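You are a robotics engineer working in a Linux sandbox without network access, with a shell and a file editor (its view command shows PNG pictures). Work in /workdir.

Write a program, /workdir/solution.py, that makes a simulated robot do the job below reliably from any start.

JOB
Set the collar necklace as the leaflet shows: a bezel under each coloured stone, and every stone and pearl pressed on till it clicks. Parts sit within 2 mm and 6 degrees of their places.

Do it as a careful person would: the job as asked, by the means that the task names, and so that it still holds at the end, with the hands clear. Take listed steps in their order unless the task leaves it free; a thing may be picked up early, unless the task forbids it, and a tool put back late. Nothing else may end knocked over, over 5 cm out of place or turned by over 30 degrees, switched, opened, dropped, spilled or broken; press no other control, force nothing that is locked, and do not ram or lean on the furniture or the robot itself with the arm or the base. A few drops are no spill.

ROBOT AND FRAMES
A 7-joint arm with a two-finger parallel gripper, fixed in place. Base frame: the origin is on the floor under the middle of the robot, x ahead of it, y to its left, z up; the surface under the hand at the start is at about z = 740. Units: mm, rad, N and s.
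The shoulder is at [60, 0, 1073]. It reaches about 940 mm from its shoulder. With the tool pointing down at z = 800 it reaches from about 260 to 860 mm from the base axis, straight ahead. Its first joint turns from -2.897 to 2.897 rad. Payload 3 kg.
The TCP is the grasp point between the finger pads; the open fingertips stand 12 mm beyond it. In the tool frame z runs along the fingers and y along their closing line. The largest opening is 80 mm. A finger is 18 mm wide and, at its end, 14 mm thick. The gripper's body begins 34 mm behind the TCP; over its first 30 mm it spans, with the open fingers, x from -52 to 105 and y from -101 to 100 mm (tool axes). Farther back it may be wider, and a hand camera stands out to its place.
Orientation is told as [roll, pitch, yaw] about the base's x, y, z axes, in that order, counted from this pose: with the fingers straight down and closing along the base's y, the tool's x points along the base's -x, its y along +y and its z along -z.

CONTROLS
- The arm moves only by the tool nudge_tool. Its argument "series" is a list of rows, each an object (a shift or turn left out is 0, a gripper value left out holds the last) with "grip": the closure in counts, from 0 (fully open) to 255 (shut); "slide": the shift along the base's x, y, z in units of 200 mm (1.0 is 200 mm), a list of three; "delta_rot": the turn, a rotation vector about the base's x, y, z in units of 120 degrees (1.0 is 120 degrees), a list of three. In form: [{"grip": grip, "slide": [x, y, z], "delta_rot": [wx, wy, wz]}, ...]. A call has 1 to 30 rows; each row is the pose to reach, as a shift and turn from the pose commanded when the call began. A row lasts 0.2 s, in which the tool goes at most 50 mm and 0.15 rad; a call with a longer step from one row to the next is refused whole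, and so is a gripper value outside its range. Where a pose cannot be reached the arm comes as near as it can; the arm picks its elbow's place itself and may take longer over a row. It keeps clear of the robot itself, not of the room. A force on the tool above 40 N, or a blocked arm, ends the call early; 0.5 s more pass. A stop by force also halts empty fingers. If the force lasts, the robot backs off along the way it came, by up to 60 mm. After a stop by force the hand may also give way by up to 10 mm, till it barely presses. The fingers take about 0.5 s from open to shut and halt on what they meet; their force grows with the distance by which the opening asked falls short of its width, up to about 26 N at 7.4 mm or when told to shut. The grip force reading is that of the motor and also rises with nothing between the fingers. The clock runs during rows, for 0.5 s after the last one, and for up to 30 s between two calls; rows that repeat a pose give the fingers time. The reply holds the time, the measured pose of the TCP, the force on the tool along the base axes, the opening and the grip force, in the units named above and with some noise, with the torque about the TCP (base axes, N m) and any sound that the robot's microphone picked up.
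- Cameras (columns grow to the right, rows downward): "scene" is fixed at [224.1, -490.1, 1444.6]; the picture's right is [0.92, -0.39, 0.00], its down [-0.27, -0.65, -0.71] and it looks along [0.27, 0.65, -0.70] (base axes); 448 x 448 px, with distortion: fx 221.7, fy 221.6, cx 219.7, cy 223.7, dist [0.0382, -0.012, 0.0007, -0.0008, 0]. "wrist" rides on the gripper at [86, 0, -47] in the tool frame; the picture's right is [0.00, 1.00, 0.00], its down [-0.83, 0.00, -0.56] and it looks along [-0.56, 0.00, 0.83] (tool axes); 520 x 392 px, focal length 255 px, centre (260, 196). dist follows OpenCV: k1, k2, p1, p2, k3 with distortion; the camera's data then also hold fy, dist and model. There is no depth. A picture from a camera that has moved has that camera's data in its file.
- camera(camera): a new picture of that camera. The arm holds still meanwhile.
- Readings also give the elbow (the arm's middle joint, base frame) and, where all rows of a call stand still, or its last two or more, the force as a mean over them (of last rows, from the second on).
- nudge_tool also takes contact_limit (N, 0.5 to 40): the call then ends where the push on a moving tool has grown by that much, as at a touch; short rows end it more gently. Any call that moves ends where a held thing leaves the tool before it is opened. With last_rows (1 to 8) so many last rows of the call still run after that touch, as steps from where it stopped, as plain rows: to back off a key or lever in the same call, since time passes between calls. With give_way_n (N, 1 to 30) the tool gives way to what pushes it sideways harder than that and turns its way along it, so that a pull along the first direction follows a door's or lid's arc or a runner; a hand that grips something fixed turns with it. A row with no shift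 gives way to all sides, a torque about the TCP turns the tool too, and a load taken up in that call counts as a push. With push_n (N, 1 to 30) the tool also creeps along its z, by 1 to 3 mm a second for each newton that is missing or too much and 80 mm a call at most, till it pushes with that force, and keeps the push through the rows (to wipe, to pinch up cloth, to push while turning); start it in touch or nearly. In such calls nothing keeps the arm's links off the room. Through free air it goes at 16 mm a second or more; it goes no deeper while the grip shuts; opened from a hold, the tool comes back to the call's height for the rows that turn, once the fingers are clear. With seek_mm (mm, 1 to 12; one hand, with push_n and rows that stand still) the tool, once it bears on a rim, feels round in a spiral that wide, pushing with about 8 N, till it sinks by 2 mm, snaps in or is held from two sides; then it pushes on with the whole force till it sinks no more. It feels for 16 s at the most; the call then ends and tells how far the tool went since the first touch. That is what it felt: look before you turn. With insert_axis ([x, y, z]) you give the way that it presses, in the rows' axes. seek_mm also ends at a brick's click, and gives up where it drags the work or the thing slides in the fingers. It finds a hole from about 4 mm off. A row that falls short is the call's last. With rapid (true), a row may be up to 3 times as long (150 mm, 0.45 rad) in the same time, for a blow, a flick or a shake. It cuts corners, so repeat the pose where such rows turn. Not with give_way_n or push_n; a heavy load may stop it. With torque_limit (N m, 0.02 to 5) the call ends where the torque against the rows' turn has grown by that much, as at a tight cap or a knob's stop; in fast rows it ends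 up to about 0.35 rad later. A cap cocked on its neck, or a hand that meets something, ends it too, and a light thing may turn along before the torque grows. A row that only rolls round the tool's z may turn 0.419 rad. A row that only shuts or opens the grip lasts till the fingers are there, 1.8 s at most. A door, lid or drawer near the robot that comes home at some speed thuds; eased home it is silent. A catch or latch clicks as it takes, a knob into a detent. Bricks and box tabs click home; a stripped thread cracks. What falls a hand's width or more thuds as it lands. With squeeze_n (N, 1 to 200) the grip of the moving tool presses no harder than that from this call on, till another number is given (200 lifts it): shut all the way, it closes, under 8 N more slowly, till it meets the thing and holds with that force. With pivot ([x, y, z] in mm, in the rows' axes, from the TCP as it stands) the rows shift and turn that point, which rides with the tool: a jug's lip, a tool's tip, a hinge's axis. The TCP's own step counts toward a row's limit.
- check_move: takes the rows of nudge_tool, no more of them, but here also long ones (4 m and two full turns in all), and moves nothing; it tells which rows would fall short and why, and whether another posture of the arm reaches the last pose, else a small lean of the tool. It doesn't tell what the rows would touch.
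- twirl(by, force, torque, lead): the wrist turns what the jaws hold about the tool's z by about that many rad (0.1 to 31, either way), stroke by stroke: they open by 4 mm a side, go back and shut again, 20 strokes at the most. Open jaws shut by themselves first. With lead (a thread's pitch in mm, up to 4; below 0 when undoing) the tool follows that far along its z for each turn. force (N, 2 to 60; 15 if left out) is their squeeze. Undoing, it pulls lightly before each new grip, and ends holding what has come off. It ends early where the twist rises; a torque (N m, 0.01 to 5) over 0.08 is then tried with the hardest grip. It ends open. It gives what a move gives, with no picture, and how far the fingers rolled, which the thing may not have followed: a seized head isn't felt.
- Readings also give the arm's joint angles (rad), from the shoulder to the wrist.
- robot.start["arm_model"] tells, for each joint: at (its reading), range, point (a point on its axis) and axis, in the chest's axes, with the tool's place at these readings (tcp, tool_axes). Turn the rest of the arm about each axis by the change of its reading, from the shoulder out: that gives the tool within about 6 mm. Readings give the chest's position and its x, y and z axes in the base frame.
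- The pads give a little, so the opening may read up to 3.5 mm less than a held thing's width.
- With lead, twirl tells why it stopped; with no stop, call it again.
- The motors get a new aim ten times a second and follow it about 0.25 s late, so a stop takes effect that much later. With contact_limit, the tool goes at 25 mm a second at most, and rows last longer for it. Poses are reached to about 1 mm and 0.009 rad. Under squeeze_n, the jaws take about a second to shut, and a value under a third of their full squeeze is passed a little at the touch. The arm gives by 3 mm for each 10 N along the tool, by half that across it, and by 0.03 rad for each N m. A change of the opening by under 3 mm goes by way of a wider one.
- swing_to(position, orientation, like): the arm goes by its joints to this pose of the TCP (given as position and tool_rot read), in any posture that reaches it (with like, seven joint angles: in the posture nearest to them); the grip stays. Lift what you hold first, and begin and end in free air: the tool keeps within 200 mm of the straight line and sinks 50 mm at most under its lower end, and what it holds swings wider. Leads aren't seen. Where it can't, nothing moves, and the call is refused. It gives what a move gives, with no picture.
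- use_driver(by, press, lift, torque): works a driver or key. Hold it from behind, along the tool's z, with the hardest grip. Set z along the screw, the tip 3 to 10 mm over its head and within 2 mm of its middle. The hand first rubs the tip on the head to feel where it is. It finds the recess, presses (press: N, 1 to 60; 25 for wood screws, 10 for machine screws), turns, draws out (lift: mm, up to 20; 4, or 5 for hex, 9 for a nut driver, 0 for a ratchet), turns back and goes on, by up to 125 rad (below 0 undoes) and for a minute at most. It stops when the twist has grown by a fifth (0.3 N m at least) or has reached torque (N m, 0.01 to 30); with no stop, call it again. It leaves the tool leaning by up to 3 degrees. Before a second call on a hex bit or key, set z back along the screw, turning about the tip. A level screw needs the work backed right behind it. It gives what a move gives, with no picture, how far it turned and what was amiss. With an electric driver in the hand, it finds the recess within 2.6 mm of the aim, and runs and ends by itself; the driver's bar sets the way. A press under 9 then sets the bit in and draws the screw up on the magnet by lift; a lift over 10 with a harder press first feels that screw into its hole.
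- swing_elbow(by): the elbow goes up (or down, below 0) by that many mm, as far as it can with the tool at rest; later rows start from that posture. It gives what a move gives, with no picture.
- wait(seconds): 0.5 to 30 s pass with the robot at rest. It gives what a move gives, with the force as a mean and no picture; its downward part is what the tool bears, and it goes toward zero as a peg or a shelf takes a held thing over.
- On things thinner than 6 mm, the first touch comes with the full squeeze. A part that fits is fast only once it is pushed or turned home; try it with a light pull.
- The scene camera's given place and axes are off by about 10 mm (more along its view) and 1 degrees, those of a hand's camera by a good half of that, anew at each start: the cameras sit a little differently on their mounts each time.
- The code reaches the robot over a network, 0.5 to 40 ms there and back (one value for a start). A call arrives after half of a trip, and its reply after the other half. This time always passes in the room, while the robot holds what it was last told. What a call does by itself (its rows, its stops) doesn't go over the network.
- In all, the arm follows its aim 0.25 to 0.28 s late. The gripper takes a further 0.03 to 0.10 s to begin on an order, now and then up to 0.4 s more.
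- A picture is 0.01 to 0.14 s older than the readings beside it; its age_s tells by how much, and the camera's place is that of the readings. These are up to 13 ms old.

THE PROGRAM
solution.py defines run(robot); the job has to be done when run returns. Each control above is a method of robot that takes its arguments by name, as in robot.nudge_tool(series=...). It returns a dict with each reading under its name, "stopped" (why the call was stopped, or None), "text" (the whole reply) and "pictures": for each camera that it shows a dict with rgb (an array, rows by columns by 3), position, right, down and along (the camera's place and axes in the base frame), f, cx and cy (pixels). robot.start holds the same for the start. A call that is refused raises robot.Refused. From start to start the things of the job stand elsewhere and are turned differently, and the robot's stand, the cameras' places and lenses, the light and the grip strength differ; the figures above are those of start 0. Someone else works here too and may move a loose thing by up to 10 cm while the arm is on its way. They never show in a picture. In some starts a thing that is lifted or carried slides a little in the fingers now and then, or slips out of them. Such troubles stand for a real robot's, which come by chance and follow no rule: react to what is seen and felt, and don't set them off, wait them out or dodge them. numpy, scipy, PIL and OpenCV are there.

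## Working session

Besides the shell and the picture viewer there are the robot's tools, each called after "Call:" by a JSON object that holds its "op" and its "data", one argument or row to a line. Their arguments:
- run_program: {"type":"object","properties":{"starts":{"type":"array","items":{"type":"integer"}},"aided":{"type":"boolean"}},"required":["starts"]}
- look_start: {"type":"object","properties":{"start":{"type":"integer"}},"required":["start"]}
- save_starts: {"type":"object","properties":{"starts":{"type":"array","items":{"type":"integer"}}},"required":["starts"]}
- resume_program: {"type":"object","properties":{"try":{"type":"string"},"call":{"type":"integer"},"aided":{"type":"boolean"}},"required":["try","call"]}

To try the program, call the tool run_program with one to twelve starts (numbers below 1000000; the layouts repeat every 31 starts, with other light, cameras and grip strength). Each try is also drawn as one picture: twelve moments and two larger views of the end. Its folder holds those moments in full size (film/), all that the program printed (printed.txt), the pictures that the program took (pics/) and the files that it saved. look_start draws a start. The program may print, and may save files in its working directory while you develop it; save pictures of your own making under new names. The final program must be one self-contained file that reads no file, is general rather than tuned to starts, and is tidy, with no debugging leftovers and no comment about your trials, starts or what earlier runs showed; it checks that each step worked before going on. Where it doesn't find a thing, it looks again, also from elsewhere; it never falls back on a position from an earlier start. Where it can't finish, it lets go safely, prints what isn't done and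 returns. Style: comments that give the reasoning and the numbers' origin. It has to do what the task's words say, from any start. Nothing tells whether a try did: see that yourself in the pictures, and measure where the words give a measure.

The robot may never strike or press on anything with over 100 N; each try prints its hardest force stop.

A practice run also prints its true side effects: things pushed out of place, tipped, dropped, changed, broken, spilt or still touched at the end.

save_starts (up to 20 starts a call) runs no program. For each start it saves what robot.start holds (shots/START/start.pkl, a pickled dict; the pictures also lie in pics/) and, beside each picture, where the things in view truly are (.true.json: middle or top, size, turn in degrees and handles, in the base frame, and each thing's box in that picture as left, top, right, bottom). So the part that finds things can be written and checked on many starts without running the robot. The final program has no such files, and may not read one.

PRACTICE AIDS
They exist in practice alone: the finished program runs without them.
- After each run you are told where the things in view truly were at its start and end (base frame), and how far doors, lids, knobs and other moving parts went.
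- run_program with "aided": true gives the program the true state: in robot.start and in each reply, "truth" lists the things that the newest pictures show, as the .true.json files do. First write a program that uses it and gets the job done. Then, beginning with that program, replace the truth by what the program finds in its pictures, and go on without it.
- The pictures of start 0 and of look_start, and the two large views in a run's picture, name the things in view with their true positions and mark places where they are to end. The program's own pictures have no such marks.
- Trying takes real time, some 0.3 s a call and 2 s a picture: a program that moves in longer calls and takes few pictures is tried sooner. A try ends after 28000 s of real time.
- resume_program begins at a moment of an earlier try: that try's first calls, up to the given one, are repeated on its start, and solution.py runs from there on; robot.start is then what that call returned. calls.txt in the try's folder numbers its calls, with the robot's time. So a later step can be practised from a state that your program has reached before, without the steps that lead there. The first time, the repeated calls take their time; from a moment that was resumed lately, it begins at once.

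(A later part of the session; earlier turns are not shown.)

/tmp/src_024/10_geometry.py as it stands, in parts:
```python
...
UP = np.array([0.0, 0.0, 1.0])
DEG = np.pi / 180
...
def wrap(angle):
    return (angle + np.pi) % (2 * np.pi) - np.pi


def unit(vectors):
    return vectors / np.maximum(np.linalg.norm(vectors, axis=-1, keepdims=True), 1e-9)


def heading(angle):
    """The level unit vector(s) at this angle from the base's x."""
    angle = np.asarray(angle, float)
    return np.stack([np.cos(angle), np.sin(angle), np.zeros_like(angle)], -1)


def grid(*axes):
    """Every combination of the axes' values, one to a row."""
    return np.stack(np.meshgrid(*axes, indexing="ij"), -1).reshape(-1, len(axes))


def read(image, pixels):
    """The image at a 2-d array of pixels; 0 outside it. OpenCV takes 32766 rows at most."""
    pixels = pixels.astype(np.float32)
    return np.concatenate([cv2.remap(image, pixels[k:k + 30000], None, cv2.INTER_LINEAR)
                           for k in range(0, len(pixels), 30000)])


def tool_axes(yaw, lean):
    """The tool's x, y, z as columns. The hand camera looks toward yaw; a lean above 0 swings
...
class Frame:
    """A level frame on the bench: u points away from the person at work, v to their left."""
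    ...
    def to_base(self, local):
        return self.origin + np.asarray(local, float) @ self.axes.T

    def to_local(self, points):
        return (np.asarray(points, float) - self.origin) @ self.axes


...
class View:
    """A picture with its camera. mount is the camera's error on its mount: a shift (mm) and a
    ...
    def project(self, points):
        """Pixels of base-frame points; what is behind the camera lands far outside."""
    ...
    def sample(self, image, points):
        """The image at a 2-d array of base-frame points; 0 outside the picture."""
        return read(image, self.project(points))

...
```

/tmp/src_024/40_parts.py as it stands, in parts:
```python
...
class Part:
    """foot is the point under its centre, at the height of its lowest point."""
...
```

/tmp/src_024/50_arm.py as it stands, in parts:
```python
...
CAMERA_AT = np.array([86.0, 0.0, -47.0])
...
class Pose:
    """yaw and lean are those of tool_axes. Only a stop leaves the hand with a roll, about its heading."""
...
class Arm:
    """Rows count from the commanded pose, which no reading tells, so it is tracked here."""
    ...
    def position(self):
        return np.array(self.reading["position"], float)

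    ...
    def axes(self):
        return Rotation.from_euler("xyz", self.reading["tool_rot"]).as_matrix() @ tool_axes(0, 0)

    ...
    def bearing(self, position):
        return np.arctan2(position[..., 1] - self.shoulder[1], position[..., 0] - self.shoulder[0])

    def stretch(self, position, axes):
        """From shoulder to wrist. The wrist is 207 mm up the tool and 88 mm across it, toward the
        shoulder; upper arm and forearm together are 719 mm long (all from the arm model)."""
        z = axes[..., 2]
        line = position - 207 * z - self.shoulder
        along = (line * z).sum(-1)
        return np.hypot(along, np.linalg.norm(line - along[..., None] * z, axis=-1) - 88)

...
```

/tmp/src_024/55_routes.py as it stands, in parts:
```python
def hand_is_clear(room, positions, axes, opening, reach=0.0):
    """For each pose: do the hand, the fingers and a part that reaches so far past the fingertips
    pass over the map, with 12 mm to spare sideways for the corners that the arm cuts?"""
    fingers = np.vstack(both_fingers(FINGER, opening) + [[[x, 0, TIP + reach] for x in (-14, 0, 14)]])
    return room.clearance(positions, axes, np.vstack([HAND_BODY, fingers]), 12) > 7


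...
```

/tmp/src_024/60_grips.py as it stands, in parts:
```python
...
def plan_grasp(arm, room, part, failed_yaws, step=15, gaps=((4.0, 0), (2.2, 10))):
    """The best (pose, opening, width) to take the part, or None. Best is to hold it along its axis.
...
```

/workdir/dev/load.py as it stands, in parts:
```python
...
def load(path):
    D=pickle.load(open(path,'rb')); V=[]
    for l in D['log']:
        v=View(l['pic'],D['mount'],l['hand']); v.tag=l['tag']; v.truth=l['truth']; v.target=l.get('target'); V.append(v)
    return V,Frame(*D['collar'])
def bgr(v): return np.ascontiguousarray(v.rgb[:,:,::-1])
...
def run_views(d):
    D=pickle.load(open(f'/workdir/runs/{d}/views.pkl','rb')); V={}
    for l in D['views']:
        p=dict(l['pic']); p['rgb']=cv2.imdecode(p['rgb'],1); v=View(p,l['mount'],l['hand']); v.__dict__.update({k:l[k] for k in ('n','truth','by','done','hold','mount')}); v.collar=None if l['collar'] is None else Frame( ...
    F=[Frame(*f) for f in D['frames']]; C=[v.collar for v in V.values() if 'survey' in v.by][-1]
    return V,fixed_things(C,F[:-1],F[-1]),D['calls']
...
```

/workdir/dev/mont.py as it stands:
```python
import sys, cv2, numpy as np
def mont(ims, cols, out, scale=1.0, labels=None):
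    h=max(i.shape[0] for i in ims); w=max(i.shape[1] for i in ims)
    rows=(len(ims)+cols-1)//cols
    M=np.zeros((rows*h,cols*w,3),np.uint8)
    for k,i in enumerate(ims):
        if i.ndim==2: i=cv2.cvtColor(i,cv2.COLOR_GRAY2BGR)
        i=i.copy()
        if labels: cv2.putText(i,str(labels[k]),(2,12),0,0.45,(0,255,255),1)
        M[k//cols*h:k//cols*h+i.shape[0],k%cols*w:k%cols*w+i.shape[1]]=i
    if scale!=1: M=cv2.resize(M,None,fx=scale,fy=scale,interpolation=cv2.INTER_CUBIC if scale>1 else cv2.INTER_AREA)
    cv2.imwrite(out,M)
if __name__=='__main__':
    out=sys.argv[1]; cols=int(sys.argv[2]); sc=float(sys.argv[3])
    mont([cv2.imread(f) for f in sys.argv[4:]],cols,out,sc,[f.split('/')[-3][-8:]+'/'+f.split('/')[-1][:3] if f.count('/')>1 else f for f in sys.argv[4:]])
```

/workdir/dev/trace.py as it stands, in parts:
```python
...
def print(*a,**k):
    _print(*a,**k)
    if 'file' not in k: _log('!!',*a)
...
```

Call:
{"op": "run_program", "data": {
  "starts": [24,25],
  "aided": true
}}

```text
start 24: the program ran to its end; ended at 742 s after 474 calls; force stops 0; side effects: none; picture: runs/025_start24/film.png
truly, at the start (base frame, mm): bezel middle [637.0, 343.0, 750.0], turned 0.0 degrees; bezel middle [607.0, 265.0, 750.0], turned 120.0 degrees; bezel middle [286.0, 708.0, 750.0], turned 83.0 degrees; large bezel middle [688.0, 103.0, 744.0], turned -50.0 degrees; bezel middle [513.0, 291.0, 750.0], turned -109.0 degrees; bezel middle [772.0, 302.0, 748.0], turned 49.0 degrees; snap stone middle [341.0, 730.0, 755.0], turned -166.0 degrees; snap stone middle [249.0, 544.0, 755.0], turned 32.0 degrees; snap stone middle [370.0, 613.0, 752.0], turned -69.0 degrees; large snap stone middle [523.0, 225.0, 749.0], turned -33.0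 degrees; snap stone middle [722.0, 144.0, 749.0], turned -114.0 degrees; snap stone middle [673.0, 407.0, 751.0], turned 72.0 degrees; snap pearl middle [830.0, 257.0, 747.0], turned 34.0 degrees; snap pearl middle [116.0, 611.0, 747.0], turned -14.0 degrees; collar necklace middle [451.0, 472.0, 769.0], turned -45.0 degrees; setting block middle [453.0, 474.0, 756.0], turned -45.0 degrees
truly, at the end (base frame, mm): bezel middle [376.0, 453.0, 770.0], turned -70.0 degrees; bezel middle [474.0, 387.0, 770.0], turned 120.0 degrees; bezel middle [516.0, 394.0, 770.0], turned 32.0 degrees; large bezel middle [399.0, 419.0, 770.0], turned -138.0 degrees; bezel middle [434.0, 396.0, 770.0], turned -79.0 degrees; bezel middle [326.0, 833.0, 744.0], turned 84.0 degrees; bezel middle [372.0, 535.0, 770.0], turned 99.0 degrees; snap stone middle [372.0, 535.0, 778.0], turned -167.0 degrees; snap stone middle [474.0, 386.0, 778.0], turned 22.0 degrees; snap stone middle [434.0, 395.0, 778.0], turned -67.0 degrees; large snap stone middle [399.0, 418.0, 779.0], turned -29.0 degrees; snap stone middle [375.0, 453.0, 778.0], turned -74.0 degrees; snap stone middle [170.0, 707.0, 755.0], turned 112.0 degrees; snap stone middle [516.0, 393.0, 778.0], turned 71.0 degrees; snap pearl middle [440.0, 427.0, 776.0], turned 33.0 degrees; snap pearl middle [407.0, 460.0, 776.0], turned -17.0 degrees
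truly, parts that move: white carton back bottom flap turns from 90 (shut) to 0 (open) degrees: 0 at the start, 0 to 0 on the way, 0 at the end; white carton front bottom flap turns from 90 (shut) to 0 (open) degrees: 0 at the start, 0 to 0 on the way, 0 at the end; white carton left bottom flap turns from 90 (shut) to 0 (open) degrees: 0 at the start, 0 to 0 on the way, 0 at the end
gold bezel for stud 5: the fingers can't take it where it lies
gold bezel for stud 5: the hand can't get at it
gold bezel for stud 5: the fingers can't take it where it lies
gold bezel for stud 5: the hand can't get at it
gold bezel for stud 5: the fingers can't take it where it lies
gold bezel for stud 5: the hand can't get at it
gold bezel for stud 5: the fingers can't take it where it lies
gold bezel for stud 5: the hand can't get at it
gold bezel for stud 5: the fingers can't take it where it lies
gold bezel for stud 5: the hand can't get at it
gold bezel for stud 5: the fingers can't take it where it lies
gold bezel for stud 5: the hand can't get at it
gold bezel for stud 5: the fingers can't take it where it lies
gold bezel for stud 5: the hand can't get at it
gold bezel for stud 5: the fingers can't take it where it lies
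gold bezel for stud 5: the hand can't get at it
gold bezel for stud 5: the fingers can't take it where it lies
gold bezel for stud 5: the hand can't get at it
gold bezel for stud 5: the fingers can't take it where it lies
gold bezel for stud 5: the hand can't get at it
gold bezel for stud 5: the fingers can't take it where it lies
gold bezel for stud 5: the hand can't get at it
gold bezel for stud 5: the fingers can't take it where it lies
gold bezel for stud 5: the hand can't get at it
gold bezel for stud 5: the fingers can't take it where it lies
gold bezel for stud 5: the hand can't get at it
gold bezel for stud 5: the fingers can't take it where it lies
gold bezel for stud 5: the hand can't get at it
gold bezel for stud 5: the fingers can't take it where it lies
gold bezel for stud 5: the hand can't get at it
gold bezel for stud 5: the fingers can't take it where it lies
gold bezel for stud 5: the hand can't get at it
Not done: gold bezel on stud 5.
Not done: orange stone on stud 5.
16 of 18 parts are set.
wall 822 sim 742.2

start 25: the program ran to its end; ended at 513 s after 398 calls; force stops 0; side effects: none; picture: runs/025_start25/film.png
truly, at the start (base frame, mm): bezel middle [541.0, 365.0, 750.0], turned 127.0 degrees; bezel middle [614.0, 238.0, 750.0], turned -70.0 degrees; bezel middle [106.0, 833.0, 744.0], turned -94.0 degrees; large bezel middle [620.0, 96.0, 744.0], turned -170.0 degrees; bezel middle [450.0, 116.0, 744.0], turned -158.0 degrees; bezel middle [181.0, 521.0, 750.0], turned -123.0 degrees; bezel middle [434.0, 283.0, 750.0], turned 12.0 degrees; snap stone middle [37.0, 756.0, 749.0], turned 129.0 degrees; snap stone middle [85.0, 612.0, 755.0], turned 172.0 degrees; snap stone middle [72.0, 670.0, 755.0],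 turned 134.0 degrees; large snap stone middle [400.0, 203.0, 749.0], turned 111.0 degrees; snap stone middle [477.0, 227.0, 755.0], turned -72.0 degrees; snap stone middle [247.0, 621.0, 755.0], turned -68.0 degrees; snap stone middle [350.0, 238.0, 749.0], turned -65.0 degrees; snap pearl middle [754.0, 250.0, 747.0], turned 44.0 degrees; snap pearl middle [135.0, 785.0, 747.0], turned 100.0 degrees
truly, at the end (base frame, mm): bezel middle [328.0, 360.0, 770.0], turned -153.0 degrees; bezel middle [259.0, 459.0, 770.0], turned -70.0 degrees; bezel middle [266.0, 500.0, 770.0], turned -104.0 degrees; large bezel middle [293.0, 384.0, 770.0], turned 101.0 degrees; bezel middle [270.0, 417.0, 770.0], turned -88.0 degrees; bezel middle [368.0, 351.0, 770.0], turned -123.0 degrees; bezel middle [410.0, 358.0, 770.0], turned 12.0 degrees; snap stone middle [266.0, 499.0, 778.0], turned 128.0 degrees; snap stone middle [260.0, 458.0, 778.0], turned -178.0 degrees; snap stone middle [269.0, 417.0, 778.0], turned 174.0 degrees; large snap stone middle [293.0, 383.0, 779.0], turned 115.0 degrees; snap stone middle [328.0, 360.0, 778.0], turned -100.0 degrees; snap stone middle [368.0, 351.0, 778.0], turned -75.0 degrees; snap stone middle [410.0, 357.0, 778.0], turned -64.0 degrees; snap pearl middle [292.0, 474.0, 776.0], turned -6.0 degrees; snap pearl middle [301.0, 425.0, 776.0], turned 120.0 degrees
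18 of 18 parts are set.
wall 556 sim 513.0
```

```bash
cd /workdir; head -50 runs/025_start24/log.txt | cut -c1-200; grep -n -A12 '== gold bezel 5' runs/025_start24/log.txt | head -40 | cut -c1-200; echo; grep -n -A14 '== silver bezel 6' runs/025_start25/log.txt | cut -c1-220; grep -m3 'leaflet\|calibrated' runs/025_start25/log.txt
```

```text
[   3    5.0]   untwist [1.14, -0.038, -0.251, 2.089, -0.003, 1.351, 0.012] -> [1.14, -0.04, -0.251, 2.091, -0.005, 1.351, 0.017] err [0.5 0.3 0.6] None
[  17   20.0] calibrated [ 4.   0.2 -5.2] [477.34 498.31 740.02] 45.18
[  19   22.9] leaflet [132.5, 71.5, 0.0] 0.18
[  37   40.0] board [-40.8, -274.8, 0.0] 0.13
[  37   40.0] board [-31.5, 268.5, 0.0] 0.15
[  37   40.0] survey 19 cpu 13
[  37   40.0]      gold bezel [130.8, 343.0, 3.7] tilt 1 sc 0.81 TRUE bezel d=[-0.3, 0.1, 0.2] tilt=0 z=[740.0, 747.0]
[  37   40.0]      gold bezel [-73.8, -256.4, 10.3] tilt 4 sc 0.68 TRUE bezel d=[-0.2, -0.2, -0.3] tilt=0 z=[746.0, 753.0]
[  37   40.0]      large gold bezel [-131.3, -428.5, 3.5] tilt 0 sc 0.77 TRUE large bezel d=[-0.7, -0.2, 0.5] tilt=0 z=[740.0, 747.0]
[  37   40.0]      orange stone [-68.8, 365.2, 14.7] tilt 1 sc 0.77 TRUE snap stone d=[0.2, 0.0, 0.3] tilt=0 z=[746.0, 763.0]
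[  37   40.0]      orange stone [-128.1, 193.8, 14.7] tilt 1 sc 0.72 TRUE snap stone d=[-0.6, -0.0, 0.3] tilt=0 z=[746.0, 763.0]
[  37   40.0]      pearl [53.2, 359.6, 12.5] tilt 0 sc 0.85 TRUE snap pearl d=[0.2, 0.4, 0.5] tilt=0 z=[746.0, 759.0]
[  37   40.0]      pearl [-97.4, 430.2, 6.8] tilt 2 sc 0.81 TRUE snap pearl d=[-0.5, -0.5, 0.2] tilt=0 z=[740.0, 753.0]
[  37   40.0]      pearl [-174.2, 336.0, 6.8] tilt 2 sc 0.62 TRUE snap pearl d=[-0.3, -0.6, 0.2] tilt=0 z=[740.0, 753.0]
[  37   40.0]      pearl [77.3, -419.7, 6.5] tilt 0 sc 0.59 TRUE snap pearl d=[0.5, -0.3, 0.5] tilt=0 z=[740.0, 753.0]
[  37   40.0]      purple stone [73.2, -202.8, 11.2] tilt 18 sc 0.54 TRUE snap stone d=[0.2, -0.2, -0.2] tilt=22 z=[739.0, 764.0]
[  37   40.0]      purple stone [67.7, 260.2, 14.7] tilt 1 sc 0.51 TRUE snap stone d=[0.5, 0.3, 0.3] tilt=0 z=[746.0, 763.0]
[  37   40.0]      red stone [-161.6, -225.6, 9.3] tilt 1 sc 0.44 TRUE large snap stone d=[-0.5, 0.3, -0.3] tilt=0 z=[740.0, 758.0]
[  37   40.0]      silver bezel [2.5, -222.7, 10.0] tilt 2 sc 0.86 TRUE bezel d=[-0.0, -0.1, -0.0] tilt=0 z=[746.0, 753.0]
[  37   40.0]      silver bezel [14.3, 283.9, 10.0] tilt 2 sc 0.75 TRUE bezel d=[-0.1, -0.5, -0.1] tilt=0 z=[746.0, 753.0]
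[  37   40.0]      silver bezel [-121.2, -171.3, 9.5] tilt 0 sc 0.73 TRUE bezel d=[-0.5, -0.6, 0.5] tilt=0 z=[746.0, 753.0]
[  37   40.0]      silver bezel [69.1, -346.9, 6.9] tilt 15 sc 0.33 TRUE bezel d=[-0.1, -0.8, 1.1] tilt=19 z=[740.0, 756.0]
[  37   40.0]      silver bezel [-74.2, -468.1, 4.0] tilt 2 sc 0.19 TRUE snap stone d=[-35.1, 28.3, 5.0] tilt=0 z=[740.0, 757.0]
[  37   40.0]      teal stone [-78.4, -422.0, 8.7] tilt 1 sc 0.72 TRUE snap stone d=[0.5, -1.2, 0.3] tilt=0 z=[740.0, 757.0]
[  37   40.0]      teal stone [5.7, 157.2, 11.9] tilt 26 sc 0.57 TRUE snap stone d=[0.2, -0.2, 0.1] tilt=25 z=[738.0, 765.0]
[  37   40.0] == large gold bezel 3
[  39   53.1]   inspect [-131.3, -428.5, 3.5] 150 1 cpu 0.4 [('large gold bezel', 0.83, 2), ('teal stone', 0.41, 3)]
[  39   53.1]   grasp  ('[-131.2, -428.7, 14.7] yaw 0 lean -1', 8.0)
[  41   55.0]   study large gold bezel [-131.4, -428.6, 3.8] tilt 1 sc 0.83 TRUE large bezel d=[-0.8, 0.0, 0.2] tilt=0 z=[740.0, 747.0] 2
[  41   55.0]   grasp  ('[-131.3, -428.6, 14.4] yaw 0 lean -0', 8.0)
[  43   56.5]    call {'contact_limit': 4} pos [-132.1, -428.9, 24.8] F [-0.4, 0.6, 0.3] w 40.9 0.0 heard None | None
[  44   57.2]    call {'contact_limit': 4} pos [-131.0, -428.3, 25.0] F [0.3, 0.2, 0.1] w 40.9 0.0 heard None | None
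[  45   58.0]    call {'contact_limit': 4} pos [-131.3, -428.9, 14.0] F [-0.5, -0.3, 0.5] w 40.9 0.0 heard None | None
[  46   60.2]   holds 32.7 off [-0.2, 0.0, 10.1] axis [0.0, 0.02, -1.0] true=True
[  47   63.6]   over TRUE large bezel d=[-0.8, 0.2, 0.4] tilt=0 z=[794.0, 802.0]
[  48   63.6]   collar 0.33 [ 0.3 -0.6] 0.0
[  49   63.6]    call {'contact_limit': 4} pos [-111.5, -0.2, 50.7] F [-0.5, 0.0, -0.4] w 32.7 29.2 heard None | None
[  50   65.0]    call {'contact_limit': 4} pos [-111.6, -0.1, 50.8] F [0.2, 0.0, 0.2] w 32.7 29.1 heard None | None
[  51   65.7]    call {'contact_limit': 9} pos [-111.9, -0.2, 39.8] F [-0.3, -1.4, 3.3] w 32.7 28.8 heard None | None
[  51   68.3]   pressed True off [0.1, -0.4, -0.1] [-111.8, 0.1, 39.1] yaw -90 lean -0 TRUE large bezel d=[-0.2, 0.1, 0.5] tilt=0 z=[766.0, 774.0]
[  54   70.3]   flat True [-0.8, 0.2, 0.9] large gold bezel [-112.1, 0.7, 30.3] tilt 3 sc 0.61 TRUE large bezel d=[0.5, -0.1, -0.3] tilt=0 z=[766.0, 774.0]
[  54   70.3] == gold bezel 1
[  56   74.0]   inspect [-74.1, -255.9, 10.3] 150 1 cpu 0.3 [('gold bezel', 0.93, 2)]
[  56   74.0]   grasp  ('[-73.1, -255.9, 20.3] yaw 0 lean -1', 8.0)
[  58   75.8]   study gold bezel [-73.4, -255.9, 10.0] tilt 2 sc 0.92 TRUE bezel d=[-0.7, -0.7, 0.0] tilt=0 z=[746.0, 753.0] 2
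[  58   75.8]   grasp  ('[-73.6, -255.9, 20.5] yaw 0 lean 1', 8.0)
[  60   77.5]    call {'contact_limit': 4} pos [-73.4, -255.7, 20.3] F [-0.6, -0.3, 0.0] w 35.2 0.1 heard None | None
[  61   80.0]   holds 25.8 off [0.2, -0.0, 10.3] axis [-0.0, -0.03, -1.0] true=True
[  62   81.9]   over TRUE bezel d=[-0.6, -0.4, -0.2] tilt=1 z=[795.0, 803.0]
[  63   81.9]   collar 0.43 [0.4 0.7] 0.0
55:[  68   88.2] == gold bezel 5
56-[  71   94.8]   inspect [130.1, 342.9, 3.7] 150 1 cpu 0.3 [('gold bezel', 0.92, 2)]
57-[  71   94.8]   grasp  None
58-[  71   94.8]   grasp FINE None
59-[  71   94.8] !! gold bezel for stud 5: the fingers can't take it where it lies
60-[  71   94.8]   grasp FINE None
61-[  71   94.8]   drag 0.1 None
62-[  71   94.8] !! gold bezel for stud 5: the hand can't get at it
63:[  72   99.2] == gold bezel 5
64-[  74  100.3]   inspect [129.9, 343.0, 4.0] 150 1 cpu 0.3 [('gold bezel', 1.12, 1)]
65-[  74  100.3]   grasp  None
66-[  74  100.3]   grasp FINE None
67-[  74  100.3] !! gold bezel for stud 5: the fingers can't take it where it lies
68-[  74  100.3]   grasp FINE None
69-[  74  100.3]   drag 0.1 None
70-[  74  100.3] !! gold bezel for stud 5: the hand can't get at it
71:[  75  104.7] == gold bezel 5
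72-[  77  105.9]   inspect [129.9, 342.8, 3.7] 150 1 cpu 0.3 [('gold bezel', 1.13, 1)]
73-[  77  105.9]   grasp  None
74-[  77  105.9]   grasp FINE None
75-[  77  105.9] !! gold bezel for stud 5: the fingers can't take it where it lies
76-[  77  105.9]   grasp FINE None
77-[  77  105.9]   drag 0.1 None
78-[  77  105.9] !! gold bezel for stud 5: the hand can't get at it
79:[  78  110.7] == gold bezel 5
80-[  80  111.9]   inspect [129.9, 342.9, 3.7] 150 1 cpu 0.3 [('gold bezel', 1.03, 1)]
81-[  80  111.9]   grasp  None
82-[  80  111.9]   grasp FINE None
83-[  80  111.9] !! gold bezel for stud 5: the fingers can't take it where it lies
84-[  80  111.9]   grasp FINE None
85-[  80  111.9]   drag 0.1 None
86-[  80  111.9] !! gold bezel for stud 5: the hand can't get at it
87-[  85  124.6]   untwist [0.846, -0.04, 0.042, 2.091, 0.003, 1.353, 0.007] -> [0.848, -0.038, 0.042, 2.089, 0.002, 1.353, 0.005] err [-0.1  0.2  0.3] None
88-[  87  125.5]   collar 0.62 [-1.4  0. ] 0.0
89-[  87  125.5]   collar 0.61 [-2.1 -3.5] 0.0
90-[  91  130.0]   collar 0.43 [ 0.8 -0. ] 0.0
91-[  91  130.0]   collar 0.46 [ 0.4 -0.1] 0.0
--
112:[ 111  149.7] == gold bezel 5
113-[ 113  183.3]   inspect [130.3, 343.2, 3.7] 150 1 cpu 0.3 [('gold bezel', 0.95, 1)]

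122:[ 156  204.9] == silver bezel 6
123-[ 158  208.4]   inspect [74.2, 448.8, 3.8] 150 1 cpu 0.4 [('silver bezel', 1.37, 1), ('pearl', 0.44, 7)]
124-[ 158  208.4]   grasp  ('[72.2, 448.5, 15.3] yaw 195 lean -20', 8.0)
125-[ 160  210.7]   study silver bezel [74.3, 448.9, 4.3] tilt 4 sc 1.00 TRUE bezel d=[0.5, 0.1, 0.2] tilt=0 z=[740.0, 747.0] 2
126-[ 160  210.7]   grasp  ('[72.3, 448.4, 15.3] yaw 195 lean -20', 8.0)
127-[ 162  212.4]    call {'contact_limit': 4} pos [72.4, 448.3, 15.1] F [-0.6, -0.2, 1.5] w 35.9 0.1 heard None | None
128-[ 163  214.6]   holds 26.7 off [-1.7, -0.0, 10.8] axis [0.34, -0.06, -0.94] true=False
129-[ 163  214.6]   set down [-2.0, 400.7, 15.3] yaw 135 lean -20
130-[ 165  217.5]    call {'contact_limit': 3} pos [-2.0, 400.7, 15.3] F [0.5, -0.4, 0.2] w 26.7 22.1 heard None | None
131:[ 167  220.8] == silver bezel 6
132-[ 169  225.6]   inspect [-0.6, 399.3, 3.5] 150 1 cpu 0.5 [('silver bezel', 0.76, 3), ('pearl', 0.74, 4), ('purple stone', 0.56, 5)]
133-[ 169  225.6]   grasp  ('[0.3, 399.4, 14.8] yaw -0 lean 0', 8.0)
134-[ 171  227.6]   study silver bezel [0.0, 399.5, 4.2] tilt 3 sc 0.75 TRUE bezel d=[0.1, -0.5, 0.3] tilt=0 z=[740.0, 747.0] 2
135-[ 171  227.6]   grasp  ('[0.0, 399.5, 14.8] yaw -0 lean 0', 8.0)
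136-[ 173  229.3]    call {'contact_limit': 4} pos [-0.1, 398.4, 24.8] F [-0.3, 0.1, 0.1] w 34.8 0.1 heard None | None
137-[ 174  230.1]    call {'contact_limit': 4} pos [-0.6, 399.3, 25.1] F [0.1, -0.2, -0.7] w 34.8 0.0 heard None | None
138-[ 175  230.8]    call {'contact_limit': 4} pos [0.4, 399.9, 26.2] F [-0.2, 0.0, -0.6] w 34.8 0.0 heard None | None
139-[ 176  231.5]    call {'contact_limit': 4} pos [-0.7, 399.1, 14.5] F [1.6, -0.4, -0.4] w 34.8 0.0 heard None | None
140-[ 177  233.8]   holds 27.1 off [-0.7, 0.0, 10.1] axis [0.06, 0.02, -1.0] true=True
141-[ 178  236.3]   over TRUE bezel d=[-0.0, -0.5, -0.2] tilt=3 z=[792.0, 802.0]
142-[ 179  236.3]   collar 0.36 [ 0.6 -0. ] 0.0
143-[ 180  236.3]    call {'contact_limit': 4} pos [-47.4, 100.8, 51.3] F [-0.3, 0.3, -0.1] w 27.1 22.2 heard None | None
144-[ 181  237.7]    call {'contact_limit': 4} pos [-48.4, 100.5, 50.2] F [-0.3, 1.2, -0.2] w 27.1 22.3 heard None | None
145-[ 182  238.4]    call {'contact_limit': 4} pos [-48.1, 100.7, 50.6] F [0.7, 0.7, -0.6] w 27.1 21.6 heard None | None
[  37   52.6] calibrated [-3.1  6.5 -1.7] [371.3  462.84 739.54] 45.02
[  39   55.6] leaflet [134.0, -9.5, 0.0] 0.19
```

```bash
cd /workdir; ls shots | head -50; cat dev/mc.py | head -60; cat dev/mkresume.py; cat dev/stress.py
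```

```text
0
1
10
11
12
13
14
15
2
3
4
5
6
7
8
9
exec(open('/workdir/dev/load.py').read())
class R: pass
rng=np.random.default_rng(0)
for s in [int(a) for a in sys.argv[2:]]:
    V,G,calls=run_views(f'011_start{s}'); C=G.collar
    r=R(); r.start=pickle.load(open(f'shots/{s}/start.pkl','rb')); arm=Arm(r)
    n=0; bad=[]; fine=0; t0=time.time()
    while n<int(sys.argv[1]):
        kind=['silver bezel','teal stone','pearl'][n%3]
        # a part's place, moved by up to 100 mm
        p=np.array([rng.uniform(-170,110),rng.choice([-1,1])*rng.uniform(160,430),0])+rng.uniform(40,100)*heading(rng.uniform(0,7))
        f=C.to_base(p); f[2]=G.under(f); P=Part(kind,f)
        if f[2]>C.origin[2]+7 or G.under(P.rims(),2).max()>f[2]+0.1 or p[0]<-185: continue
        n+=1; arm.aim=Pose([0,0,0],C.yaw)
        if plan_grasp(arm,G,P,[]) is None:
            fine+=1
            if plan_grasp(arm,G,P,[],4,((2.2,0),(1.5,10))) is None: bad.append((kind[-5:],p[:2].round().astype(int).tolist(),int(np.hypot(*f[:2]))))
    print(s,'fine',fine,'bad',len(bad),bad,round(time.time()-t0))
# usage: mkresume.py RUN N  -> /tmp/resume.py : restores the program's state at view N of that run
import sys,pickle,numpy as np
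D=pickle.load(open(f'/workdir/runs/{sys.argv[1]}/views.pkl','rb')); n=int(sys.argv[2])
v=[v for v in D['views'] if v['n']<=n][-1]; c=[c for c in D['calls'] if c['n']<=n][-1]
C=[w['collar'] for w in D['views'] if 'survey' in w['by']][-1]
open('/tmp/resume.py','w').write(f'''
def _cal(s):
    s.arm.mount=np.array({v['mount'].tolist()}); s.collar=Frame(*{v['collar'].tolist()}); s.done={v['done']}
    F=[Frame(*f) for f in {[f.tolist() for f in D['frames']]}]; _S['frames']=[np.r_[f.origin,f.yaw] for f in F]
    s.bench=fixed_things(Frame(*{C.tolist()}),F[:-1],F[-1]); s.arm.aim=Pose({c['aim'].tolist()},{c['yaw']},{c['lean']}); s.arm.aim_axes=s.arm.aim.axes
    return [None]*4
Job.calibrate=_cal
_survey=Job.survey
def _sv(s,views):
    if views[0] is None: s.surveys=1; s.inspect(s.collar.to_base({sys.argv[3]}),200,12,64,True)
    else: _survey(s,views)
Job.survey=_sv
''')

# ---- stress test: drops on purpose ----
_rng=None; _dropped=set()
def _drop(robot,k,kw):
    global _rng
    if k!='nudge_tool' or len(kw)>1: return None
    names=[f.name for f in traceback.extract_stack()]
    J=_S['job']; rows=kw['series']
    if _rng is None: _rng=np.random.default_rng(int(abs(robot.start['position'][0]*10)))
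    if not('set_on' in names and 'go' in names and J.hold) or len(rows)<7: return None
    key=len(J.done)
    if key in _dropped: return None
    _dropped.add(key)
    if _rng.random()>0.6: return None
    P=J.collar.to_local(J.arm.aim.position+200*np.array([r['slide'] for r in rows]))
    last=len(rows)-3
    cand=[i for i in range(2,last+2) if np.abs(P[i,1])<190] or [last]
    i=_rng.choice(cand)
    rs=[dict(r) for r in rows[:i+2]]
    for r in rs[i:]: r['grip']=int(255*(1-min(J.hold.width+10,80)/80))
    robot.nudge_tool(series=rs)
    r=dict(robot.nudge_tool(series=[{'grip':255}])); _S['n']+=1
    r['stopped']='FAKE the held thing left the tool'
    _log('DROP',J.hold.kind,P[i].round())
    return r
TRIES=8
```

```bash
cd /workdir; cat > /tmp/a.py <<'E'
exec(open('/workdir/dev/load.py').read())
import json,collections
for s in (0,1,2,3,5,8):
    S=pickle.load(open(f'shots/{s}/start.pkl','rb'))
    print(s,S['chest position'],np.array(S['chest position'])+S['arm_model']['point'][0])
N=collections.defaultdict(list)
for d in sorted(glob.glob('runs/023_*'))+sorted(glob.glob('runs/025_*')):
    D=pickle.load(open(d+'/views.pkl','rb')); C=Frame(*[v['collar'] for v in D['views'] if 'survey' in v['by']][-1])
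    seen={}
    for v in D['views']:
        for t in v['truth']:
            if not any(k in t['name'] for k in ('snap','bezel','board','collar','block')): seen[t['name'],tuple(np.round(np.array(t.get('centre',t.get('top')))/20))]=t
    print(d,C.origin.round(),round(C.yaw/DEG),'leaflet',C.to_local(D['frames'][-1][:3]).round(),round((D['frames'][-1][3]-C.yaw)/DEG))
    for t in seen.values(): print('    ',t['name'],C.to_local(t.get('centre',t.get('top'))).round(),t.get('size'))
print(S['arm_model'])
E
python3 /tmp/a.py 2>&1 | cut -c1-900 | head -90
```

```text
0 [-0.1, -0.0, 1073.2] [  59.9    0.  1073.2]
1 [-0.0, 0.1, 1072.9] [  60.     0.1 1072.9]
2 [0.0, 0.1, 1073.1] [  60.     0.1 1073.1]
3 [0.0, 0.1, 1073.0] [  60.     0.1 1073. ]
5 [-0.0, -0.1, 1073.1] [  60.    -0.1 1073.1]
8 [-0.0, 0.2, 1072.9] [  60.     0.2 1072.9]
runs/023_start101 [639. 114. 740.] 0 leaflet [ 156. -116.    0.] 10
     leaflet [249. -96. 133.] [420.0, 193.0, 265.0]
runs/023_start105 [442. 463. 740.] 45 leaflet [143. -31.   0.] -7
     club t-shirt [-19. 782.  29.] None
     washing basket [ 88. 775.  30.] [235.0, 480.0, 60.0]
     leaflet [238. -43. 133.] [420.0, 193.0, 265.0]
runs/023_start108 [478. 498. 740.] 45 leaflet [162.   4.   0.] -8
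     leaflet [257.  -9. 133.] [420.0, 193.0, 265.0]
     club t-shirt [-22. 781.  29.] None
     washing basket [ 85. 776.  30.] [235.0, 480.0, 60.0]
     club t-shirt [201. 774.  40.] None
runs/023_start124 [406. 427. 740.] 45 leaflet [126.  94.   0.] -10
     leaflet [238.  85. 133.] [420.0, 193.0, 265.0]
     washing basket [ 90. 774.  30.] [235.0, 480.0, 60.0]
     club t-shirt [-17. 781.  29.] None
runs/023_start125 [540. 115. 740.] 0 leaflet [117. -83.   0.] 4
     leaflet [213. -78. 133.] [420.0, 193.0, 265.0]
     club t-shirt [-17. 781.  29.] None
     washing basket [ 90. 774.  30.] [235.0, 480.0, 60.0]
     club t-shirt [207. 772.  40.] None
runs/023_start127 [740.  65. 740.] 0 leaflet [164. -96.   0.] 15
     white carton back bottom flap [ -34.  -15. -194.] None
     white carton left bottom flap [ -29.  170. -197.] None
     white carton front bottom flap [ -33.  135. -203.] None
     order tray [  68.  390. -198.] [190.0, 290.0, 14.0]
     club t-shirt [-17. 781.  29.] None
     washing basket [ 90. 775.  30.] [235.0, 480.0, 60.0]
     leaflet [257. -71. 133.] [420.0, 193.0, 265.0]
runs/023_start129 [512. 463. 740.] 45 leaflet [134. -39.   0.] 2
runs/023_start131 [371. 393. 740.] 45 leaflet [140.  89.   0.] -3
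runs/023_start133 [407. 427. 740.] 45 leaflet [160. -68.   0.] 1
runs/023_start136 [442. 463. 740.] 45 leaflet [144. -33.   0.] -7
     leaflet [238. -43. 133.] [420.0, 193.0, 265.0]
runs/023_start138 [477. 498. 740.] 45 leaflet [153. -55.   0.] 7
     club t-shirt [-18. 781.  29.] None
     leaflet [248. -42. 133.] [420.0, 193.0, 265.0]
runs/023_start94 [540. 114. 740.] 0 leaflet [117. -82.   0.] 4
runs/025_start24 [478. 499. 740.] 45 leaflet [131.  70.   0.] 6
     leaflet [227.  81. 133.] [420.0, 193.0, 265.0]
     white carton back bottom flap [ -34.  -15. -194.] None
     white carton front bottom flap [ -34.  135. -203.] None
     white carton left bottom flap [ -30.  170. -197.] None
     order tray [  65.  390. -198.] [190.0, 290.0, 14.0]
     blue tape gun [  67. -460. -176.] [307.0, 125.0, 58.0]
     club t-shirt [-20. 781.  29.] None
     washing basket [ 87. 775.  30.] [235.0, 480.0, 60.0]
     club t-shirt [203. 773.  40.] None
runs/025_start25 [371. 463. 740.] 45 leaflet [134.  -9.   0.] 3
     leaflet [230.  -3. 133.] [420.0, 193.0, 265.0]
{'at': [0.56688, -0.44349, 0.00227, 2.50455, 0.00105, 1.08088, 0.56793], 'range': [[-2.86234, 2.86234], [-1.72788, 1.72788], [-2.86234, 2.86234], [0.10472, 3.03687], [-2.86234, 2.86234], [-0.57596, 3.12414], [-3.64774, 2.07694]], 'point': [[60.0, 0.0, 0.0], [60.0, 0.0, 0.0], [-54.4, -72.8, 285.4], [8.4, -32.6, 320.8], [326.6, 170.7, 212.8], [326.6, 170.7, 212.8], [400.7, 218.0, 105.8]], 'axis': [[0.0, 0.0, 1.0], [-0.537, 0.8436, 0.0], [-0.3621, -0.2304, 0.9032], [-0.5387, 0.8425, -0.001], [0.7436, 0.4749, -0.4707], [-0.5383, 0.8428, -0.0001], [-0.0002, -0.0002, -1.0]], 'slides': [False, False, False, False, False, False, False], 'tcp': [400.7, 218.0, 5.8], 'tool_axes': [[-1.0, -0.0004, 0.0002], [-0.0004, 1.0, -0.0002], [-0.0002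, -0.0002, -1.0]]}
```

Call:
{"op": "look_start", "data": {
  "start": 24
}}

```text
t: 0.0
position: [201.7, 361.7, 1009.2]
tool_rot: [0.0, 0.0, 0.0]
wrist_force: [-0.3, -1.0, 0.3]
ft_torque: [0.0, -0.01, -0.02]
grip_width: 80.1
grasp_force: 0.1
joint angles: [1.175, -0.405, 0.023, 2.663, 0.012, 0.883, 1.189]
elbow: [36.0, -42.4, 1396.7]
chest position: [0.3, -0.0, 1073.1]
chest axes: [[1.0, 0.0, 0.0], [0.0, 1.0, 0.0], [0.0, 0.0, 1.0]]
pictures: runs/026_start24/pics/000_scene.png, runs/026_start24/pics/000_wrist.png
```

```bash
cd /workdir; python3 -c "
from PIL import Image
a=Image.open('runs/026_start24/pics/000_scene.png'); b=Image.open('runs/026_start24/pics/000_wrist.png'); print(a.size,b.size)
m=Image.new('RGB',(a.width*2+b.width,max(a.height*2,b.height))); m.paste(a.resize((a.width*2,a.height*2),Image.BICUBIC),(0,0)); m.paste(b,(a.width*2,0)); m.save('/tmp/m.png')"; ls runs/026_start24/pics; cat runs/024_start24/calls.txt | sed -n 15,45p | tr '\n' ';'
```

```text
(448, 448) (520, 392)
000_scene.json
000_scene.png
000_wrist.json
000_wrist.png
15 18.6 s camera;16 20.5 s nudge_tool;17 20.5 s camera;18 23.5 s nudge_tool;19 23.5 s camera;20 26.3 s nudge_tool;21 26.4 s camera;22 28.2 s nudge_tool;23 28.2 s camera;24 29.6 s nudge_tool;25 29.6 s camera;26 31.4 s nudge_tool;27 31.4 s camera;28 34.2 s nudge_tool;29 34.2 s camera;30 37.0 s nudge_tool;31 37.0 s camera;32 38.8 s nudge_tool;33 38.8 s camera;34 40.5 s nudge_tool;35 40.5 s camera;36 42.4 s nudge_tool;37 42.5 s camera;38 59.4 s nudge_tool;39 59.5 s camera;40 61.5 s nudge_tool;41 61.5 s camera;42 63.1 s nudge_tool;43 64.2 s nudge_tool;44 65.3 s nudge_tool;45 68.3 s nudge_tool;
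```

View /tmp/m.png

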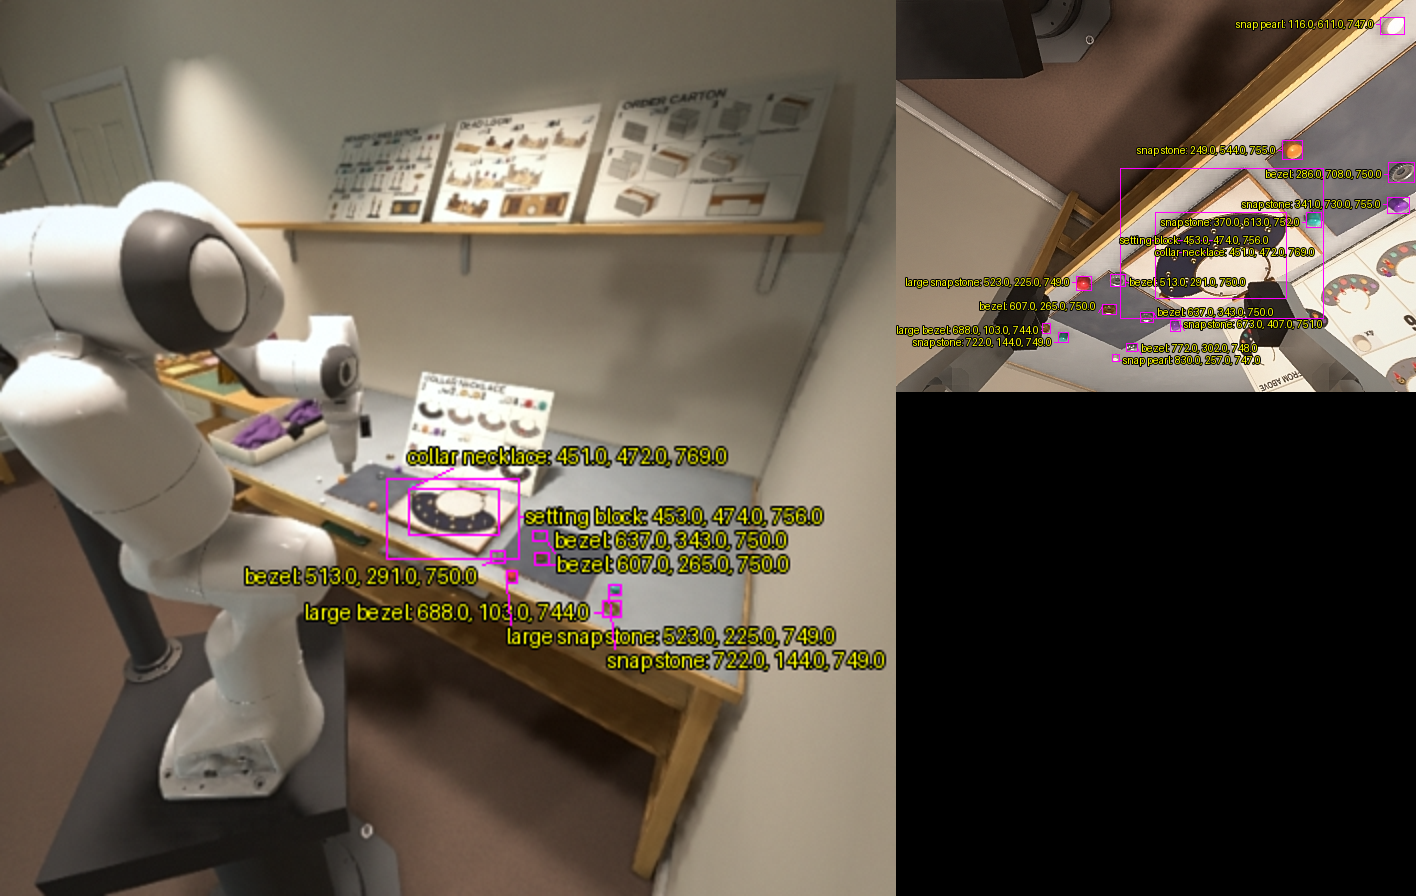

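```bash
cd /workdir; cat > /tmp/a.py <<'E'
exec(open('/workdir/dev/load.py').read())
import json
J=json.load(open('runs/024_start24/pics/000_scene.json')); J['rgb']=cv2.imread('runs/024_start24/pics/000_scene.png')[:,:,::-1]; print({k:v for k,v in J.items() if k!='rgb'})
v=View(J); print(v.project(np.array([[326,833,744.],[286,708,750.],[341,730,755]]))*2)
class R: pass
r=R(); r.start=pickle.load(open(f'shots/0/start.pkl','rb')); arm=Arm(r)
for run,p,kind in (('025_start24',[326,833,740.],'gold bezel'),('025_start25',[49,872,740.],'silver bezel')):
    V,G,calls=run_views(run); C=G.collar; P=Part(kind,np.array([p[0],p[1],C.origin[2]])); arm.aim=Pose([0,0,0],C.yaw)
    print(run,C.to_local(P.centre),np.linalg.norm(P.centre-arm.shoulder))
    pl=plan_grasp(arm,G,P,[]) or plan_grasp(arm,G,P,[],4,((2.2,0),(1.5,10)))
    if pl:
        q=pl[0]; print(C.to_local(q.position),(q.yaw-C.yaw)/DEG,q.lean/DEG,arm.stretch(q.position,q.axes))
        for dz in (0,11,48): print(dz,arm.stretch(q.position+dz*UP,q.axes),hand_is_clear(G,q.position[None]+dz*UP,q.axes[None],80))
    for lean in (-20,-30,-35,-40,-44):
        b=arm.bearing(P.centre)
        print(lean,[round(float(arm.stretch(P.centre-8*tool_axes(y,lean*DEG)[:,2],tool_axes(y,lean*DEG)))) for y in b+np.pi+np.array([-40,-30,-20,-10,0,10])*DEG])
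E
python3 /tmp/a.py
```

```text
{'position': [222.8, -486.7, 1448.5], 'right': [0.9782, -0.2077, 0.0], 'down': [-0.0929, -0.4374, -0.8945], 'along': [0.1858, 0.875, -0.4471], 'f': 225.9, 'cx': 219.7, 'cy': 223.7, 'fy': 225.7, 'dist': [0.0382, -0.012, 0.0007, -0.0008, 0], 'model': 'radial', 'age_s': 0.066}
[[386.82576536 460.56175516]
 [377.87170805 479.20758926]
 [395.02971517 472.36519385]]
025_start24 [130.01185482 343.12815813   3.45      ] 934.5680396220175
-20 [749, 743, 739, 736, 735, 736]
-30 [733, 725, 720, 717, 716, 717]
-35 [727, 719, 713, 710, 709, 710]
-40 [722, 713, 708, 705, 705, 705]
-44 [719, 710, 705, 703, 703, 703]
025_start25 [ 61.5638282 517.2024331   3.45     ] 932.4936587497731
[ 59.82317705 516.19746769  15.88400294] 210.0 -44.0 703.0128377118526
0 703.0128377118526 [False]
11 699.6325633258025 [ True]
48 689.3986959305564 [ True]
-20 [747, 741, 737, 734, 733, 734]
-30 [731, 723, 718, 715, 714, 715]
-35 [725, 716, 711, 708, 707, 708]
-40 [720, 711, 706, 703, 702, 703]
-44 [717, 708, 703, 701, 701, 701]
```

```bash
cd /workdir; cat > /tmp/a.py <<'E'
exec(open('/workdir/dev/load.py').read())
import json
V,G,calls=run_views('025_start25'); C=G.collar
L={int(l.split()[0]):l.split()[1] for l in open('runs/024_start25/calls.txt')}
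class R: pass
r=R(); r.start=pickle.load(open(f'shots/0/start.pkl','rb')); arm=Arm(r)
for f in sorted(glob.glob('runs/024_start25/pics/*wrist.json')):
    n=int(f.split('/')[-1][:3]); J=json.load(open(f))
    if 150<n<260:
        J['rgb']=np.zeros((2,2,3)); v=View(J); 
        y=v.axes[:,0]; z=v.axes@np.array([0,-0.56,0.83]); z=unit(z); x=np.cross(y,z); A=np.column_stack([x,y,z]); p=v.eye-A@CAMERA_AT
        yaw=np.arctan2(y[1],y[0])-np.pi/2
        print(n,L.get(n-1),C.to_local(p).round(),'yaw',round(wrap(yaw-C.yaw)/DEG),'lean',round(np.arcsin(z@heading(yaw))/DEG),'roll',round(np.arcsin(y[2])/DEG,1),'stretch',round(float(arm.stretch(p,A))))
E
python3 /tmp/a.py
```

```text
153 210.3 [-102.  -41.   69.] yaw 80 lean 0 roll -0.1 stretch 367
160 223.7 [-104.  -38.   87.] yaw 80 lean 0 roll -0.1 stretch 363
162 226.7 [-141. -302.  104.] yaw 0 lean 0 roll 0.1 stretch 363
164 229.5 [-188. -300.   63.] yaw 60 lean -5 roll 0.1 stretch 327
170 236.3 [-102.   41.   68.] yaw -80 lean 0 roll -0.2 stretch 386
179 247.2 [-103.   39.   89.] yaw -80 lean 0 roll -0.2 stretch 382
183 252.1 [ 24. 462.  91.] yaw 165 lean -10 roll -0.1 stretch 703
185 253.6 [ 74. 448.  64.] yaw 75 lean 21 roll -0.0 stretch 695
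188 255.8 [ 16. 450. 157.] yaw 0 lean 0 roll -0.2 stretch 705
190 258.9 [ 53. 514. 112.] yaw 30 lean 30 roll 0.1 stretch 692
193 263.1 [ 61. 518. 106.] yaw 45 lean 30 roll 0.2 stretch 698
196 264.9 [ 55. 514. 113.] yaw 30 lean 30 roll 0.2 stretch 693
198 267.8 [ 61. 517. 106.] yaw 45 lean 30 roll -0.1 stretch 698
201 271.8 [ 54. 514. 113.] yaw 30 lean 30 roll -0.1 stretch 692
203 273.4 [ 61. 517. 105.] yaw 45 lean 30 roll 0.1 stretch 698
210 316.5 [-119.  -14.  325.] yaw 12 lean -15 roll -0.1 stretch 458
212 325.0 [-65.  -1. 177.] yaw 0 lean -20 roll -0.2 stretch 485
214 330.9 [-84.  -1. 126.] yaw 0 lean 0 roll -0.1 stretch 387
216 336.1 [-39.   0. 251.] yaw 0 lean 12 roll 0.1 stretch 404
219 338.0 [-93. 258. 179.] yaw 30 lean -10 roll 0.2 stretch 535
221 341.1 [-91. 438. 180.] yaw 30 lean -10 roll 0.1 stretch 661
223 342.6 [ 20. 423. 190.] yaw 30 lean 0 roll -0.2 stretch 691
225 344.8 [ 47. 259. 179.] yaw 30 lean -10 roll 0.1 stretch 648
227 347.5 [120.  21. 190.] yaw 30 lean 0 roll -0.1 stretch 594
229 349.3 [  47. -182.  179.] yaw 30 lean -10 roll 0.1 stretch 544
231 350.9 [  48. -360.  179.] yaw 30 lean -10 roll 0.1 stretch 585
234 354.7 [ -93. -362.  179.] yaw 30 lean -10 roll -0.0 stretch 456
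236 356.9 [ -94. -180.  180.] yaw 30 lean -10 roll 0.0 stretch 406
239 358.7 [ -3. 516.  80.] yaw 180 lean -20 roll -0.1 stretch 701
251 403.3 [-119.  -13.  325.] yaw 12 lean -15 roll 0.1 stretch 459
253 404.6 [-65.  -1. 178.] yaw 0 lean -20 roll -0.1 stretch 484
255 406.0 [-85.  -1. 126.] yaw 0 lean 0 roll 0.1 stretch 385
257 408.1 [-39.  -1. 250.] yaw 0 lean 12 roll 0.2 stretch 403
```

```bash
cd /workdir; cat > /tmp/a.py <<'E'
exec(open('/workdir/dev/load.py').read())
out=[]
for run in ('025_start24','023_start127'):
    V,G,calls=run_views(run); C=G.collar
    S=[v for v in V.values() if 'survey' in v.by][:10]
    us=np.arange(500,-300,-1.5); vs=np.arange(950,-950,-1.5)
    P=C.to_base(grid(us,vs,[0])).reshape(len(us),len(vs),3)
    acc=np.zeros(P.shape[:2]+(3,),np.uint8); best=np.full(P.shape[:2],1e9)
    for v in S:
        im=v.sample(bgr(v),P); ok=v.sample(v.room,P)>0.99; d=np.linalg.norm(P-v.eye,axis=2); m=ok&(d<best); acc[m]=im[m]; best[m]=d[m]
    for x in range(-900,901,100):
        c=int((950-x)/1.5); cv2.line(acc,(c,0),(c,12),(0,0,255)); cv2.putText(acc,str(x),(c-14,24),0,0.35,(0,0,255))
    for x in range(-200,501,100):
        c=int((500-x)/1.5); cv2.putText(acc,'-'+str(x) if 0 else str(x),(0,c),0,0.35,(0,255,0))
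    out.append(acc)
cv2.imwrite('/tmp/m.png',np.vstack(out))
E
python3 /tmp/a.py
```

```text
(no output)
```

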